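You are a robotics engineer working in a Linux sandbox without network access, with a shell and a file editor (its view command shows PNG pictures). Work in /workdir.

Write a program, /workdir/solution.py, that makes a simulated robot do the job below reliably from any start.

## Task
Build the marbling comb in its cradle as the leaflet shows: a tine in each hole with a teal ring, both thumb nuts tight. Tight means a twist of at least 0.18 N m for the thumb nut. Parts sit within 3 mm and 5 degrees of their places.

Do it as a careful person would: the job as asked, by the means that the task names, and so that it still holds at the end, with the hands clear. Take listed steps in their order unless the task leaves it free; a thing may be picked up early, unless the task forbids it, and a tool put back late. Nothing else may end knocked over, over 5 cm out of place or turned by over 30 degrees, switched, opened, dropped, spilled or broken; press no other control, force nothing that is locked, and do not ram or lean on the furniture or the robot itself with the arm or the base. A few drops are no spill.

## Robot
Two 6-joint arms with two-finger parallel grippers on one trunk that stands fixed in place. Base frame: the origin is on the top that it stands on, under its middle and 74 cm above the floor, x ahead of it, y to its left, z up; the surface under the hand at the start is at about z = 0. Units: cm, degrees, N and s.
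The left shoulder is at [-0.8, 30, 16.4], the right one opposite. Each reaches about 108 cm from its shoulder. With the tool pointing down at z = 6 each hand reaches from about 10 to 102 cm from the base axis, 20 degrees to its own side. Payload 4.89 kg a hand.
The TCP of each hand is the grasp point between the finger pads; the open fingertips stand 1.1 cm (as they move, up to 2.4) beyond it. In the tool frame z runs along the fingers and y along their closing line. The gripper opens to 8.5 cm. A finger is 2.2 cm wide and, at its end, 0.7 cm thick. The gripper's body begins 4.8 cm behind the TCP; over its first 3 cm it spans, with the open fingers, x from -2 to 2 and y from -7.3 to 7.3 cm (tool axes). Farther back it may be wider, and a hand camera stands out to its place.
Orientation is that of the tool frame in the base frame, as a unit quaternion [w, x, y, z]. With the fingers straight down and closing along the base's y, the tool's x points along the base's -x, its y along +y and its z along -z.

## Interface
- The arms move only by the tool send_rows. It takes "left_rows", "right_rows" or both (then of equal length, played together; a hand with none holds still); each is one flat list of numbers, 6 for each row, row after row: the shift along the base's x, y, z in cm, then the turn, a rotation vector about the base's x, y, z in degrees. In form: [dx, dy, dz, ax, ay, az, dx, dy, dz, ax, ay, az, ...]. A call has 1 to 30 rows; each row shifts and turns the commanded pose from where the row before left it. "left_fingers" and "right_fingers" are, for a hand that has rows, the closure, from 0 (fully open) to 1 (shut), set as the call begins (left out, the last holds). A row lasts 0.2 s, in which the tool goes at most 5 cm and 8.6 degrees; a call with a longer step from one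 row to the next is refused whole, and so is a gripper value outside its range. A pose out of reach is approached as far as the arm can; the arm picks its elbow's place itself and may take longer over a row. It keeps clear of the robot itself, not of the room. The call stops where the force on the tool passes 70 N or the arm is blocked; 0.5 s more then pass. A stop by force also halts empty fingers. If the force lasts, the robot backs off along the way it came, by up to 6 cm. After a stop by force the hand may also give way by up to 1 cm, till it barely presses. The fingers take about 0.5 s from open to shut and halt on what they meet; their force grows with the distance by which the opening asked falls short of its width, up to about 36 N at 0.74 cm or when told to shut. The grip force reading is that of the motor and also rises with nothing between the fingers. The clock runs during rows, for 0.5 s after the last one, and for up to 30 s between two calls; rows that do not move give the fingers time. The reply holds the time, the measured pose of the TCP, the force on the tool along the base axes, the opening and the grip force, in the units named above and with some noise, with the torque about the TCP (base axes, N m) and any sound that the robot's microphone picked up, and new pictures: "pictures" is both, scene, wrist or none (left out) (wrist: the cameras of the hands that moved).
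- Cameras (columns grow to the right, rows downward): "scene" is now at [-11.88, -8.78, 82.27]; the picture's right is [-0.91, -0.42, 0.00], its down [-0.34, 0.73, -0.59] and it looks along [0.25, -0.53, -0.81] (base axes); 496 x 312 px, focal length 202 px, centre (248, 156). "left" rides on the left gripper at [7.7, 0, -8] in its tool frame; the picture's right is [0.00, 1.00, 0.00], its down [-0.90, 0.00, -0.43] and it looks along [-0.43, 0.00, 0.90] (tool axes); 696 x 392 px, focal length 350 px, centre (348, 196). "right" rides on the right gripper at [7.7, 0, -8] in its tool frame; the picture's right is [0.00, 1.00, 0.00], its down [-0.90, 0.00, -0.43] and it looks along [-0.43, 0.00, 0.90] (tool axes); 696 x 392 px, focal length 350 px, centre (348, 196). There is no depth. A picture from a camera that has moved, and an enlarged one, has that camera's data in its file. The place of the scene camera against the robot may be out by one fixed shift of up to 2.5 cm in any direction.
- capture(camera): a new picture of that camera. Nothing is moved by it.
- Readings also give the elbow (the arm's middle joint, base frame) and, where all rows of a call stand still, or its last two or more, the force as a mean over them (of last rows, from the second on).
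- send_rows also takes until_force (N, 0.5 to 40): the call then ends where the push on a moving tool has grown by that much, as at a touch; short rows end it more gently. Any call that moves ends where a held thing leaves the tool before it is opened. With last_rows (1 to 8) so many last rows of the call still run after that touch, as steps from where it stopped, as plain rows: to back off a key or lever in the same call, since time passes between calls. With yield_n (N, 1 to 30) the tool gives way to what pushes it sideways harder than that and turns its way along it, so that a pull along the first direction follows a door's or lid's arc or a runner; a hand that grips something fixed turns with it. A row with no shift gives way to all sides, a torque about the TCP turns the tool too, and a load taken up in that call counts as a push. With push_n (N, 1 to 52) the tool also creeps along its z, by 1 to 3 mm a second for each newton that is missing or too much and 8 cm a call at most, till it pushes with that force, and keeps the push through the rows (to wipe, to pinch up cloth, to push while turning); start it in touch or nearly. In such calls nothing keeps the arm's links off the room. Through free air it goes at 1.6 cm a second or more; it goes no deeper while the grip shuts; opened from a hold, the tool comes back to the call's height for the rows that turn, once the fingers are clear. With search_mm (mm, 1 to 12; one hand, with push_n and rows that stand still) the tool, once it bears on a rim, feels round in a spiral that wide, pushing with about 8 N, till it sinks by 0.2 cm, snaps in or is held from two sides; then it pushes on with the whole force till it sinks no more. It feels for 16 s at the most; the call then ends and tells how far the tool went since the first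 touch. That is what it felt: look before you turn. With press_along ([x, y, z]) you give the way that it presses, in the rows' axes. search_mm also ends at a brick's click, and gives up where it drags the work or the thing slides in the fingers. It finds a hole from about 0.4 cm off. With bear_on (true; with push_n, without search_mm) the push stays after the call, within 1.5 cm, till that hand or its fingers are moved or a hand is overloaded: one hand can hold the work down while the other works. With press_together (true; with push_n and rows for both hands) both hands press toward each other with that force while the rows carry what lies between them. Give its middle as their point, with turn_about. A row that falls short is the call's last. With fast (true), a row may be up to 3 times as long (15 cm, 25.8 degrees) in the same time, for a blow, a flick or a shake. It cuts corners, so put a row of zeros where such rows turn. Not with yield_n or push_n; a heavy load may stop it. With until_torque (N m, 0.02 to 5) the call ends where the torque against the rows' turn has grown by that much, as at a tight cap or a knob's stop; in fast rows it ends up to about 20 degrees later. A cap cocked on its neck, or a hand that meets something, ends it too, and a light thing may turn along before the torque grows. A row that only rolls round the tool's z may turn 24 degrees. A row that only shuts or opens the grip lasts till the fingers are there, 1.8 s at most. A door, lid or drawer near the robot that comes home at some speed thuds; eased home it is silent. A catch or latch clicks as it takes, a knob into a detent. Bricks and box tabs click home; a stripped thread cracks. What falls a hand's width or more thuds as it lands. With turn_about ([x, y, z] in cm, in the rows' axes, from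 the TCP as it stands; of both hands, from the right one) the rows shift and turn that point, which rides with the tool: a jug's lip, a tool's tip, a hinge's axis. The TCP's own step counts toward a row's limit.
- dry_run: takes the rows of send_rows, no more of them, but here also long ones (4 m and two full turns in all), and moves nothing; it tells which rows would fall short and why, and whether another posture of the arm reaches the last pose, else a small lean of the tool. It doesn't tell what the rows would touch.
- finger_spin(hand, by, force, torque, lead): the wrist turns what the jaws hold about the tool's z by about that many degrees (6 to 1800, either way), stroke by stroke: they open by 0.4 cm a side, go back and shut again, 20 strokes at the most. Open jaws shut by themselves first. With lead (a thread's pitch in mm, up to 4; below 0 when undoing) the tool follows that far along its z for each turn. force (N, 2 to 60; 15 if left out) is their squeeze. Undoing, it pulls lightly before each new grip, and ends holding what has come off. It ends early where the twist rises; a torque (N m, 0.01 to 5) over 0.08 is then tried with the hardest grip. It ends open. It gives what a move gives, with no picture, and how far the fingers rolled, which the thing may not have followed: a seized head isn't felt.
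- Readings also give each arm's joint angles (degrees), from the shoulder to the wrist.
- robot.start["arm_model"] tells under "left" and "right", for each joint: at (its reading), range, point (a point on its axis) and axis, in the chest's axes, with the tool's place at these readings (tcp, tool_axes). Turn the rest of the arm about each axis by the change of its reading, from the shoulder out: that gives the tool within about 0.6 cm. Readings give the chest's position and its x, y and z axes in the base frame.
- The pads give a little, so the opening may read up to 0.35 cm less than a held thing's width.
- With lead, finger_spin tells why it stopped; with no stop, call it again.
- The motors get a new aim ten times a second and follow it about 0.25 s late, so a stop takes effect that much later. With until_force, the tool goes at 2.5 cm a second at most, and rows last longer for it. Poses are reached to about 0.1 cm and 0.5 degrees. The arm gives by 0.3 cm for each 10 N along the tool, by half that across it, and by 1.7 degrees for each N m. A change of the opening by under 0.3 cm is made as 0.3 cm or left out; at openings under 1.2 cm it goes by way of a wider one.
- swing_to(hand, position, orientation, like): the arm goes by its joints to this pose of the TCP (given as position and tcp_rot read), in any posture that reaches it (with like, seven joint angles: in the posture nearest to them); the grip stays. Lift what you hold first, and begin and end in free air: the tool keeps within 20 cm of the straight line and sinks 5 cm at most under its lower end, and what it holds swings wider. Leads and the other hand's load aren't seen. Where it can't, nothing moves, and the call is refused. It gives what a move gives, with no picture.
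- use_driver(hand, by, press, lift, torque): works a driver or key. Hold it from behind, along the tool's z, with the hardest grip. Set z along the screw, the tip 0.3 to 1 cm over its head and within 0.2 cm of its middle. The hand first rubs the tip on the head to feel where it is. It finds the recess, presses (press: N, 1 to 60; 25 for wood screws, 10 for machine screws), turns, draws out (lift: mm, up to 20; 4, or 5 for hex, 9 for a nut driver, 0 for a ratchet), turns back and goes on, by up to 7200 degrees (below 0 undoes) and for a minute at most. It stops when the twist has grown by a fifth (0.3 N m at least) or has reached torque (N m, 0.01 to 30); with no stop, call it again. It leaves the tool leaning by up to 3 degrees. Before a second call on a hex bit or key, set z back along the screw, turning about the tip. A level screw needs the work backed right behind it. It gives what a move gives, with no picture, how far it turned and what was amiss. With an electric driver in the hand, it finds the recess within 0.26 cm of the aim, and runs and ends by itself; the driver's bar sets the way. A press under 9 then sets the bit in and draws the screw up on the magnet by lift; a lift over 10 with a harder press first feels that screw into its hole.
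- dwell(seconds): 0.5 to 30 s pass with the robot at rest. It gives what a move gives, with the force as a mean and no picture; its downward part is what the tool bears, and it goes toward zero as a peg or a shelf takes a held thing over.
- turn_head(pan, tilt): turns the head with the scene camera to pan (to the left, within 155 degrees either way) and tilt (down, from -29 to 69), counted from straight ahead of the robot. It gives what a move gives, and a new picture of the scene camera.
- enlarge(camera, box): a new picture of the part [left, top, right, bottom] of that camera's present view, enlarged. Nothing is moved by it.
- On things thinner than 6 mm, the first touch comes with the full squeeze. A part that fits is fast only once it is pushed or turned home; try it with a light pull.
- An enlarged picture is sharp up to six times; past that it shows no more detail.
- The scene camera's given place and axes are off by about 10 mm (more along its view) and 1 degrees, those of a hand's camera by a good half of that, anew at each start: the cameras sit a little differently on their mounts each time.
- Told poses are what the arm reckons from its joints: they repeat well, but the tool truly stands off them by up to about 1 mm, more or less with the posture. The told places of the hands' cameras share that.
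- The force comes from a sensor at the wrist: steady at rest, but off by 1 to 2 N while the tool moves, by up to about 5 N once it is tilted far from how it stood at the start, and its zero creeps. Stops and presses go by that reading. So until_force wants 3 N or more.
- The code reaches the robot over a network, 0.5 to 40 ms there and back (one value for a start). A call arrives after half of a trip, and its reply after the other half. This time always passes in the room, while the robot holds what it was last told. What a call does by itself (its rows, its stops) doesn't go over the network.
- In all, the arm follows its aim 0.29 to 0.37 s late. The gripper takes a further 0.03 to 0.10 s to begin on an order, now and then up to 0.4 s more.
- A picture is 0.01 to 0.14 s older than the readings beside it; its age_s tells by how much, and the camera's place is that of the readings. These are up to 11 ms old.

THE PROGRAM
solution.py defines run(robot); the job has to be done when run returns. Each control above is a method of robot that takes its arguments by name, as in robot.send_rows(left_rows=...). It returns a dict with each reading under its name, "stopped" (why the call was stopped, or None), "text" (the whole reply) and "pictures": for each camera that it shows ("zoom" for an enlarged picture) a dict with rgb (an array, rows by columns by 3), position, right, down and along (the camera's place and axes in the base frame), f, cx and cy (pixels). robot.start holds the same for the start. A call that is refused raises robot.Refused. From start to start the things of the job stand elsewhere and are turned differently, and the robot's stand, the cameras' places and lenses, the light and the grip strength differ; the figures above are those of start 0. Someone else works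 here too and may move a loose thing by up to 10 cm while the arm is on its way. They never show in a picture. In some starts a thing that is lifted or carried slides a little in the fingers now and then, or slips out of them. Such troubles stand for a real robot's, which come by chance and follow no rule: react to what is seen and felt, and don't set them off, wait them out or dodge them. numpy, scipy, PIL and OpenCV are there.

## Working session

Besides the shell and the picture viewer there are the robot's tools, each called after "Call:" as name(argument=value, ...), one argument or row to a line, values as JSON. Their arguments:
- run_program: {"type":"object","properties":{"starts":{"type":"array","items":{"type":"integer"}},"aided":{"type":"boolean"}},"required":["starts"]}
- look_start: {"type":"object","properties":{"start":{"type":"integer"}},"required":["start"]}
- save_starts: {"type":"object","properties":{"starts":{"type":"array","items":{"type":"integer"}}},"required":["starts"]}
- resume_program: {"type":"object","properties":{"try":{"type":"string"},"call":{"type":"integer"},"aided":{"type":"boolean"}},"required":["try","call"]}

Start 0 reads:
time: 0.0
left_position: [56.08, -1.74, 33.13]
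left_tcp_rot: [0.001, 0.001, 1.0, -0.001]
left_ft_force: [0.0, 0.0, 0.0]
left_ft_torque: [0.0, 0.0, 0.0]
left_opening: 8.53
left_grip_force: 0.1
left_joint angles: [29.5, 22.0, 0.0, 65.8, 87.9, 90.0, 29.4]
left_elbow: [19.5, 33.61, 55.8]
right_position: [36.35, -49.7, 29.33]
right_tcp_rot: [0.001, 0.0, 1.0, -0.002]
right_ft_force: [0.0, 0.0, 0.0]
right_ft_torque: [0.0, 0.0, 0.0]
right_opening: 8.53
right_grip_force: 0.0
right_joint angles: [-39.5, -29.6, 0.0, 119.4, 90.1, 90.1, -39.5]
right_elbow: [-9.8, -28.11, 53.39]
chest position: [0.02, 0.0, 16.42]
chest axes: [[1.0, -0.0002, 0.0], [0.0002, 1.0, 0.0], [0.0, 0.0, 1.0]]
head pan, tilt: [-64.8, 53.8]
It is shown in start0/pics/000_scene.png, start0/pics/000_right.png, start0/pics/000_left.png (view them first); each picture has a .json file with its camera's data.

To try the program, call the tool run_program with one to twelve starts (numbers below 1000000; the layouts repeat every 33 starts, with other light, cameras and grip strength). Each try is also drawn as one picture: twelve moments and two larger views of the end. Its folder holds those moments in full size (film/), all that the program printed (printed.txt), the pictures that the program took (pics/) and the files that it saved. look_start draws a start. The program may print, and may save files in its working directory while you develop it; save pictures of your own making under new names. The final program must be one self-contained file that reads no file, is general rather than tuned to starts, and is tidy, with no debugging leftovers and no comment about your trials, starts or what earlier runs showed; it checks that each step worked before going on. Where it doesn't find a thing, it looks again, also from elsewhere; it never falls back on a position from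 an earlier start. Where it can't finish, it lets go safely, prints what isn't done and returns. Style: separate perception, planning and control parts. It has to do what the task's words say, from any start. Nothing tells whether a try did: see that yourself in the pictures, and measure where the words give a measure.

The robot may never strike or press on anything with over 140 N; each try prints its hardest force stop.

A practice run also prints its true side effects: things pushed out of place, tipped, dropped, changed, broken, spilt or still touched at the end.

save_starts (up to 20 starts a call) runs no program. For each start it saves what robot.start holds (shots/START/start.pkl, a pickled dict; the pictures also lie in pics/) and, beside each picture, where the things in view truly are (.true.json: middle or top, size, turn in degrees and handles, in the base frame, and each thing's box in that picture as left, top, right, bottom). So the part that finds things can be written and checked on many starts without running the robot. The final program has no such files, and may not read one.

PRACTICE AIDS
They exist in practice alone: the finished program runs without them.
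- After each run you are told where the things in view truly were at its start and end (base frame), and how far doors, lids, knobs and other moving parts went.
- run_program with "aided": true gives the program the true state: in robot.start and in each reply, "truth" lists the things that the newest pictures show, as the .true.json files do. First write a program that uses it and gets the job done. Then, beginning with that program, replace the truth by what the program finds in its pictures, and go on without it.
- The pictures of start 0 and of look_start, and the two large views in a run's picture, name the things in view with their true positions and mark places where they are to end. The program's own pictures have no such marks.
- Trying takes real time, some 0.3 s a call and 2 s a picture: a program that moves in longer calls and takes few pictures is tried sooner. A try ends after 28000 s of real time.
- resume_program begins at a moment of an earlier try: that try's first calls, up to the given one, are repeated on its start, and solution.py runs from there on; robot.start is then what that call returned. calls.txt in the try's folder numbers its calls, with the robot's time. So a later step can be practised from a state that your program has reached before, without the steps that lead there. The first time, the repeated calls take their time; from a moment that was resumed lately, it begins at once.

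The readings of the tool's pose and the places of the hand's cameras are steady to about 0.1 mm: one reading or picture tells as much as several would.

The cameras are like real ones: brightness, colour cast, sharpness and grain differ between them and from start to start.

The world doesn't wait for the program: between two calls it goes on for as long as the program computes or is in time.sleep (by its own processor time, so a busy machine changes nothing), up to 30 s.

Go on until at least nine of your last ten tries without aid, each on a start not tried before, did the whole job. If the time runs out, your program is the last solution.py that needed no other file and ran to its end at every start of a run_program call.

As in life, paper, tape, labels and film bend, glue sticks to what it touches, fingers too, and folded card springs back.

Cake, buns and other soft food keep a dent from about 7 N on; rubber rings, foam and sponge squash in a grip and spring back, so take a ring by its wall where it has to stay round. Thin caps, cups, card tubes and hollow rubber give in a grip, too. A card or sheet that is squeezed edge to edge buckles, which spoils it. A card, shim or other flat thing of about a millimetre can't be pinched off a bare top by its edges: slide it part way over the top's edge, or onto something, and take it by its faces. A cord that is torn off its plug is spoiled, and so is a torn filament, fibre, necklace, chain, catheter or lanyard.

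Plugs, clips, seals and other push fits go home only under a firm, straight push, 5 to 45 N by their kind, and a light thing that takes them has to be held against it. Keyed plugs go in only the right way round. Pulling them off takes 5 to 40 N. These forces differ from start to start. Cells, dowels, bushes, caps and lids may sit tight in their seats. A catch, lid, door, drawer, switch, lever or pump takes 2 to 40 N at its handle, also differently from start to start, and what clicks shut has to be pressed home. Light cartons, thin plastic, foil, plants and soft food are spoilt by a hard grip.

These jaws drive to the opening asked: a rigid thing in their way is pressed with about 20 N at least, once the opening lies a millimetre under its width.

```bash
cd /workdir; ls -laR . | head -50; cat start0/pics/*.json; nproc; free -g
```

```text
.:
total 16
drwxr-xr-x  4 agent agent 4096 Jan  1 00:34 .
drwxr-xr-x 22 root  root  4096 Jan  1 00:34 ..
drwxr-xr-x  2 agent agent 4096 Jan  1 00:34 pics
drwxr-xr-x  3 agent agent 4096 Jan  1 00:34 start0

./pics:
total 8
drwxr-xr-x 2 agent agent 4096 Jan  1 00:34 .
drwxr-xr-x 4 agent agent 4096 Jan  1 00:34 ..

./start0:
total 12
drwxr-xr-x 3 agent agent 4096 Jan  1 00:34 .
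drwxr-xr-x 4 agent agent 4096 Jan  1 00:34 ..
drwxr-xr-x 2 agent agent 4096 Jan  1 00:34 pics

./start0/pics:
total 956
drwxr-xr-x 2 agent agent   4096 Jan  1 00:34 .
drwxr-xr-x 3 agent agent   4096 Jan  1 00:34 ..
-rw-r--r-- 1 agent agent    191 Jan  1  1970 000_left.json
-rw-r--r-- 1 agent agent 398615 Jan  1  1970 000_left.png
-rw-r--r-- 1 agent agent    192 Jan  1  1970 000_right.json
-rw-r--r-- 1 agent agent 294420 Jan  1  1970 000_right.png
-rw-r--r-- 1 agent agent    195 Jan  1  1970 000_scene.json
-rw-r--r-- 1 agent agent 258572 Jan  1  1970 000_scene.png
{"position": [48.32, -1.7, 41.19], "right": [0.0023, 1.0, -0.0013], "down": [0.902, -0.0016, 0.4317], "along": [0.4317, -0.0021, -0.902], "f": 350.5, "cx": 348.0, "cy": 196.0, "age_s": 0.038}{"position": [28.56, -49.53, 37.26], "right": [0.001, 1.0, -0.004], "down": [0.9018, 0.0008, 0.4321], "along": [0.4321, -0.0042, -0.9018], "f": 350.5, "cx": 348.0, "cy": 196.0, "age_s": 0.055}{"position": [-11.88, -8.78, 82.27], "right": [-0.9052, -0.425, 0.0], "down": [-0.3432, 0.7309, -0.5899], "along": [0.2507, -0.534, -0.8075], "f": 202.1, "cx": 248.0, "cy": 156.0, "age_s": 0.042}2
               total        used        free      shared  buff/cache   available
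Mem:               3           0           3           0           0           3
Swap:              0           0           0
```

View /workdir/start0/pics/000_scene.png

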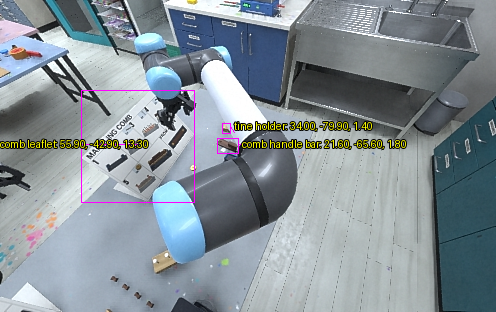

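View /workdir/start0/pics/000_right.png

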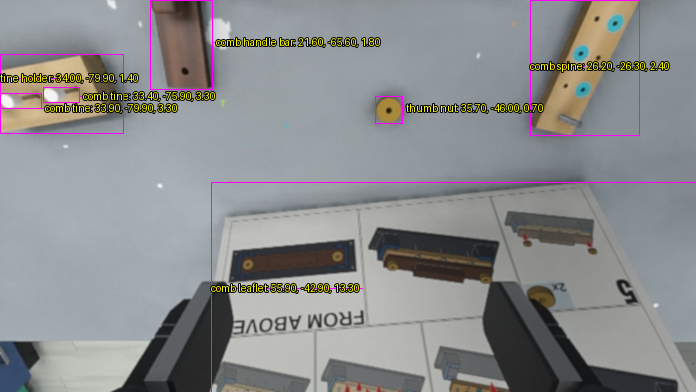

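View /workdir/start0/pics/000_left.png

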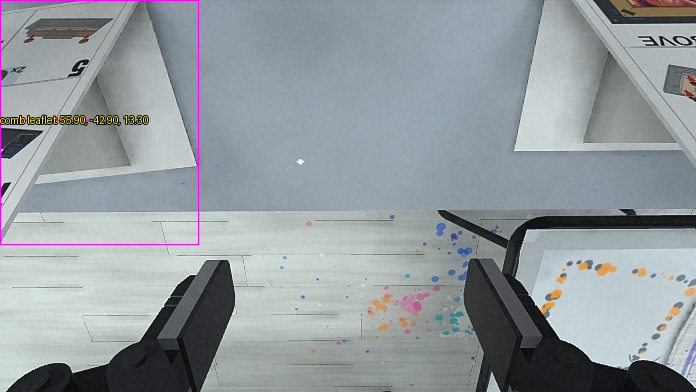

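Call:
save_starts(
  starts=[0,1,2,3,4,5,6,7,8,9,10,11,12,13,14,15,16,17,18,19],
)

```text
shots/0: start.pkl, pics/000_scene.true.json, pics/000_right.true.json, pics/000_left.true.json
shots/1: start.pkl, pics/000_scene.true.json, pics/000_right.true.json, pics/000_left.true.json
shots/2: start.pkl, pics/000_scene.true.json, pics/000_right.true.json, pics/000_left.true.json
shots/3: start.pkl, pics/000_scene.true.json, pics/000_right.true.json, pics/000_left.true.json
shots/4: start.pkl, pics/000_scene.true.json, pics/000_right.true.json, pics/000_left.true.json
shots/5: start.pkl, pics/000_scene.true.json, pics/000_right.true.json, pics/000_left.true.json
shots/6: start.pkl, pics/000_scene.true.json, pics/000_right.true.json, pics/000_left.true.json
shots/7: start.pkl, pics/000_scene.true.json, pics/000_right.true.json, pics/000_left.true.json
shots/8: start.pkl, pics/000_scene.true.json, pics/000_right.true.json, pics/000_left.true.json
shots/9: start.pkl, pics/000_scene.true.json, pics/000_right.true.json, pics/000_left.true.json
shots/10: start.pkl, pics/000_scene.true.json, pics/000_right.true.json, pics/000_left.true.json
shots/11: start.pkl, pics/000_scene.true.json, pics/000_right.true.json, pics/000_left.true.json
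shots/12: start.pkl, pics/000_scene.true.json, pics/000_right.true.json, pics/000_left.true.json
shots/13: start.pkl, pics/000_scene.true.json, pics/000_right.true.json, pics/000_left.true.json
shots/14: start.pkl, pics/000_scene.true.json, pics/000_right.true.json, pics/000_left.true.json
shots/15: start.pkl, pics/000_scene.true.json, pics/000_right.true.json, pics/000_left.true.json
shots/16: start.pkl, pics/000_scene.true.json, pics/000_right.true.json, pics/000_left.true.json
shots/17: start.pkl, pics/000_scene.true.json, pics/000_right.true.json, pics/000_left.true.json
shots/18: start.pkl, pics/000_scene.true.json, pics/000_right.true.json, pics/000_left.true.json
shots/19: start.pkl, pics/000_scene.true.json, pics/000_right.true.json, pics/000_left.true.json
```

Call:
look_start(
  start=1,
)

```text
time: 0.0
left_position: [38.53, -4.5, 30.46]
left_tcp_rot: [0.0, 0.001, 1.0, 0.0]
left_ft_force: [0.0, 0.0, 0.0]
left_ft_torque: [0.0, 0.0, 0.0]
left_opening: 8.52
left_grip_force: 0.1
left_joint angles: [41.4, 8.3, 0.0, 87.3, 95.6, 90.0, 41.2]
left_elbow: [10.09, 37.41, 58.5]
right_position: [34.98, -89.93, 33.39]
right_tcp_rot: [0.0, 0.0, 1.0, 0.0]
right_ft_force: [0.0, 0.0, 0.0]
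right_ft_torque: [0.0, 0.0, 0.0]
right_opening: 8.52
right_grip_force: 0.1
right_joint angles: [-72.7, 7.0, 0.0, 84.5, 91.5, 90.0, -72.7]
right_elbow: [8.2, -46.69, 58.62]
chest position: [0.0, -0.01, 16.4]
chest axes: [[1.0, -0.0002, 0.0], [0.0002, 1.0, 0.0], [0.0, 0.0, 1.0]]
pictures: runs/002_start1/pics/000_scene.png, runs/002_start1/pics/000_right.png, runs/002_start1/pics/000_left.png
```

```bash
cd /workdir; ls shots/0 shots/0/pics; for f in shots/0/pics/*.true.json; do echo $f; cat $f; echo; done; python3 -c "
import pickle
s=pickle.load(open('shots/0/start.pkl','rb'))
for k,v in s.items():
    if k!='pictures': print(k, v)
print({k:{kk:(vv.shape if hasattr(vv,'shape') else vv) for kk,vv in v.items()} for k,v in s['pictures'].items()})
"; python3 --version; pip list 2>/dev/null
```

```text
shots/0:
pics
start.pkl

shots/0/pics:
000_left.json
000_left.png
000_left.true.json
000_right.json
000_right.png
000_right.true.json
000_scene.json
000_scene.png
000_scene.true.json
shots/0/pics/000_left.true.json
{"time_s": 0.0, "things": [{"name": "comb spine", "centre": [26.2, -26.3, 2.4], "size": [24.0, 4.0, 4.8], "yaw": 168.0, "tilt": 0, "foot_top_z": [0.0, 4.8]}, {"name": "comb tine", "centre": [33.4, -75.9, 3.3], "size": [1.2, 1.2, 5.8], "yaw": -83.0, "tilt": 1, "foot_top_z": [0.4, 6.2]}, {"name": "comb tine", "centre": [33.9, -79.9, 3.3], "size": [1.2, 1.2, 5.8], "yaw": -83.0, "tilt": 1, "foot_top_z": [0.4, 6.2]}, {"name": "comb handle bar", "centre": [21.6, -65.6, 1.8], "size": [24.0, 4.0, 3.6], "yaw": -2.0, "tilt": 0, "foot_top_z": [0.0, 3.6]}, {"name": "thumb nut", "centre": [35.7, -46.0, 0.7], "size": [2.6, 2.6, 1.4], "yaw": -63.0, "tilt": 0, "foot_top_z": [0.0, 1.4]}, {"name": "comb leaflet", "centre": [55.9, -42.9, 13.3], "size": [42.0, 19.3, 26.5], "yaw": -84.0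, "tilt": 0, "foot_top_z": [0.0, 26.5], "box": [0, 0, 198, 244]}, {"name": "tine holder", "centre": [34.0, -79.9, 1.4], "size": [11.6, 5.4, 2.8], "yaw": -81.0, "tilt": 0, "foot_top_z": [0.0, 2.8]}]}
shots/0/pics/000_right.true.json
{"time_s": 0.0, "things": [{"name": "comb spine", "centre": [26.2, -26.3, 2.4], "size": [24.0, 4.0, 4.8], "yaw": 168.0, "tilt": 0, "foot_top_z": [0.0, 4.8], "box": [530, 0, 639, 135]}, {"name": "comb tine", "centre": [33.4, -75.9, 3.3], "size": [1.2, 1.2, 5.8], "yaw": -83.0, "tilt": 1, "foot_top_z": [0.4, 6.2], "box": [43, 87, 79, 102]}, {"name": "comb tine", "centre": [33.9, -79.9, 3.3], "size": [1.2, 1.2, 5.8], "yaw": -83.0, "tilt": 1, "foot_top_z": [0.4, 6.2], "box": [0, 93, 41, 108]}, {"name": "comb handle bar", "centre": [21.6, -65.6, 1.8], "size": [24.0, 4.0, 3.6], "yaw": -2.0, "tilt": 0, "foot_top_z": [0.0, 3.6], "box": [150, 0, 212, 89]}, {"name": "thumb nut", "centre": [35.7, -46.0, 0.7], "size": [2.6, 2.6, 1.4], "yaw": -63.0, "tilt": 0, "foot_top_z": [0.0, 1.4], "box": [375, 96, 402, 123]}, {"name": "comb leaflet", "centre": [55.9, -42.9, 13.3], "size": [42.0, 19.3, 26.5], "yaw": -84.0, "tilt": 0, "foot_top_z": [0.0, 26.5], "box": [211, 182, 696, 392]}, {"name": "tine holder", "centre": [34.0, -79.9, 1.4], "size": [11.6, 5.4, 2.8], "yaw": -81.0, "tilt": 0, "foot_top_z": [0.0, 2.8], "box": [0, 54, 123, 133]}]}
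shots/0/pics/000_scene.true.json
{"time_s": 0.0, "things": [{"name": "comb spine", "centre": [26.2, -26.3, 2.4], "size": [24.0, 4.0, 4.8], "yaw": 168.0, "tilt": 0, "foot_top_z": [0.0, 4.8]}, {"name": "comb tine", "centre": [33.4, -75.9, 3.3], "size": [1.2, 1.2, 5.8], "yaw": -83.0, "tilt": 1, "foot_top_z": [0.4, 6.2]}, {"name": "comb tine", "centre": [33.9, -79.9, 3.3], "size": [1.2, 1.2, 5.8], "yaw": -83.0, "tilt": 1, "foot_top_z": [0.4, 6.2]}, {"name": "comb handle bar", "centre": [21.6, -65.6, 1.8], "size": [24.0, 4.0, 3.6], "yaw": -2.0, "tilt": 0, "foot_top_z": [0.0, 3.6], "box": [217, 138, 238, 153]}, {"name": "thumb nut", "centre": [35.7, -46.0, 0.7], "size": [2.6, 2.6, 1.4], "yaw": -63.0, "tilt": 0, "foot_top_z": [0.0, 1.4]}, {"name": "comb leaflet", "centre": [55.9, -42.9, 13.3], "size": [42.0, 19.3, 26.5], "yaw": -84.0, "tilt": 0, "foot_top_z": [0.0, 26.5], "box": [81, 90, 194, 202]}, {"name": "tine holder", "centre": [34.0, -79.9, 1.4], "size": [11.6, 5.4, 2.8], "yaw": -81.0, "tilt": 0, "foot_top_z": [0.0, 2.8], "box": [222, 123, 230, 133]}]}
stopped None
text time: 0.0
left_position: [56.08, -1.74, 33.13]
left_tcp_rot: [0.001, 0.001, 1.0, -0.001]
left_ft_force: [0.0, 0.0, 0.0]
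left_ft_torque: [0.0, 0.0, 0.0]
left_opening: 8.53
left_grip_force: 0.1
left_joint angles: [29.5, 22.0, 0.0, 65.8, 87.9, 90.0, 29.4]
left_elbow: [19.5, 33.61, 55.8]
right_position: [36.35, -49.7, 29.33]
right_tcp_rot: [0.001, 0.0, 1.0, -0.002]
right_ft_force: [0.0, 0.0, 0.0]
right_ft_torque: [0.0, 0.0, 0.0]
right_opening: 8.53
right_grip_force: 0.0
right_joint angles: [-39.5, -29.6, 0.0, 119.4, 90.1, 90.1, -39.5]
right_elbow: [-9.8, -28.11, 53.39]
chest position: [0.02, 0.0, 16.42]
chest axes: [[1.0, -0.0002, 0.0], [0.0002, 1.0, 0.0], [0.0, 0.0, 1.0]]
head pan, tilt: [-64.8, 53.8]
time 0.0
left_position [56.08, -1.74, 33.13]
left_tcp_rot [0.001, 0.001, 1.0, -0.001]
left_ft_force [0.0, 0.0, 0.0]
left_ft_torque [0.0, 0.0, 0.0]
left_opening 8.53
left_grip_force 0.1
left_joint angles [29.5, 22.0, 0.0, 65.8, 87.9, 90.0, 29.4]
left_elbow [19.5, 33.61, 55.8]
right_position [36.35, -49.7, 29.33]
right_tcp_rot [0.001, 0.0, 1.0, -0.002]
right_ft_force [0.0, 0.0, 0.0]
right_ft_torque [0.0, 0.0, 0.0]
right_opening 8.53
right_grip_force 0.0
right_joint angles [-39.5, -29.6, 0.0, 119.4, 90.1, 90.1, -39.5]
right_elbow [-9.8, -28.11, 53.39]
chest position [0.02, 0.0, 16.42]
chest axes [[1.0, -0.0002, 0.0], [0.0002, 1.0, 0.0], [0.0, 0.0, 1.0]]
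head pan, tilt [-64.8, 53.8]
arm_model {'left': {'at': [29.49, 21.98, 0.0, 65.82, 87.88, 89.98, 29.4], 'range': [[-170.0, 170.0], [-95.0, 112.0], [0.0, 0.0], [2.0, 164.0], [-66.0, 273.0], [-170.0, 170.0], [-175.0, 175.0]], 'point': [[6.0, 42.0, 0.0], [-0.79, 29.99, 0.0], [-0.79, 29.99, 0.0], [19.5, 33.56, 39.41], [53.6, 14.27, 40.92], [47.34, 3.22, 40.92], [56.06, -1.71, 30.94]], 'axis': [[0.0, 0.0, -1.0], [0.4923, 0.8704, 0.0], [0.0, 0.0, 0.0], [0.4923, 0.8704, 0.0], [-0.4923, -0.8704, 0.0], [0.8704, -0.4923, 0.0015], [-0.0011, 0.0011, 1.0]], 'slides': [False, False, False, False, False, False, False], 'tcp': [56.08, -1.73, 16.73], 'tool_axes': [[-1.0, 0.0016, -0.0011], [0.0016, 1.0, -0.0011], [0.0011, -0.0011, -1.0]]}, 'right': {'at': [-39.45, -29.57, 0.0, 119.39, 90.05, 90.09, -39.45], 'range': [[-170.0, 170.0], [-95.0, 112.0], [0.0, 0.0], [2.0, 164.0], [-66.0, 273.0], [-170.0, 170.0], [-175.0, 175.0]], 'point': [[6.0, -42.0, 0.0], [14.77, -31.34, 0.0], [14.77, -31.34, 0.0], [-9.75, -28.13, 36.97], [20.52, -53.04, 37.09], [28.59, -43.23, 37.09], [36.33, -49.63, 27.13]], 'axis': [[0.0, 0.0, 1.0], [0.6354, 0.7722, 0.0], [0.0, 0.0, 0.0], [0.6354, 0.7722, 0.0], [-0.6354, -0.7722, 0.0], [-0.7722, 0.6354, -0.004], [0.0022, -0.0037, -1.0]], 'slides': [False, False, False, False, False, False, False], 'tcp': [36.36, -49.68, 12.93], 'tool_axes': [[-1.0, 0.0, -0.0022], [0.0, 1.0, -0.0037], [0.0022, -0.0037, -1.0]]}}
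{'scene': {'position': (3,), 'right': (3,), 'down': (3,), 'along': (3,), 'f': 202.1, 'cx': 248.0, 'cy': 156.0, 'age_s': 0.042, 'rgb': (312, 496, 3)}, 'right': {'position': (3,), 'right': (3,), 'down': (3,), 'along': (3,), 'f': 350.5, 'cx': 348.0, 'cy': 196.0, 'age_s': 0.055, 'rgb': (392, 696, 3)}, 'left': {'position': (3,), 'right': (3,), 'down': (3,), 'along': (3,), 'f': 350.5, 'cx': 348.0, 'cy': 196.0, 'age_s': 0.038, 'rgb': (392, 696, 3)}}
Python 3.13.15
```

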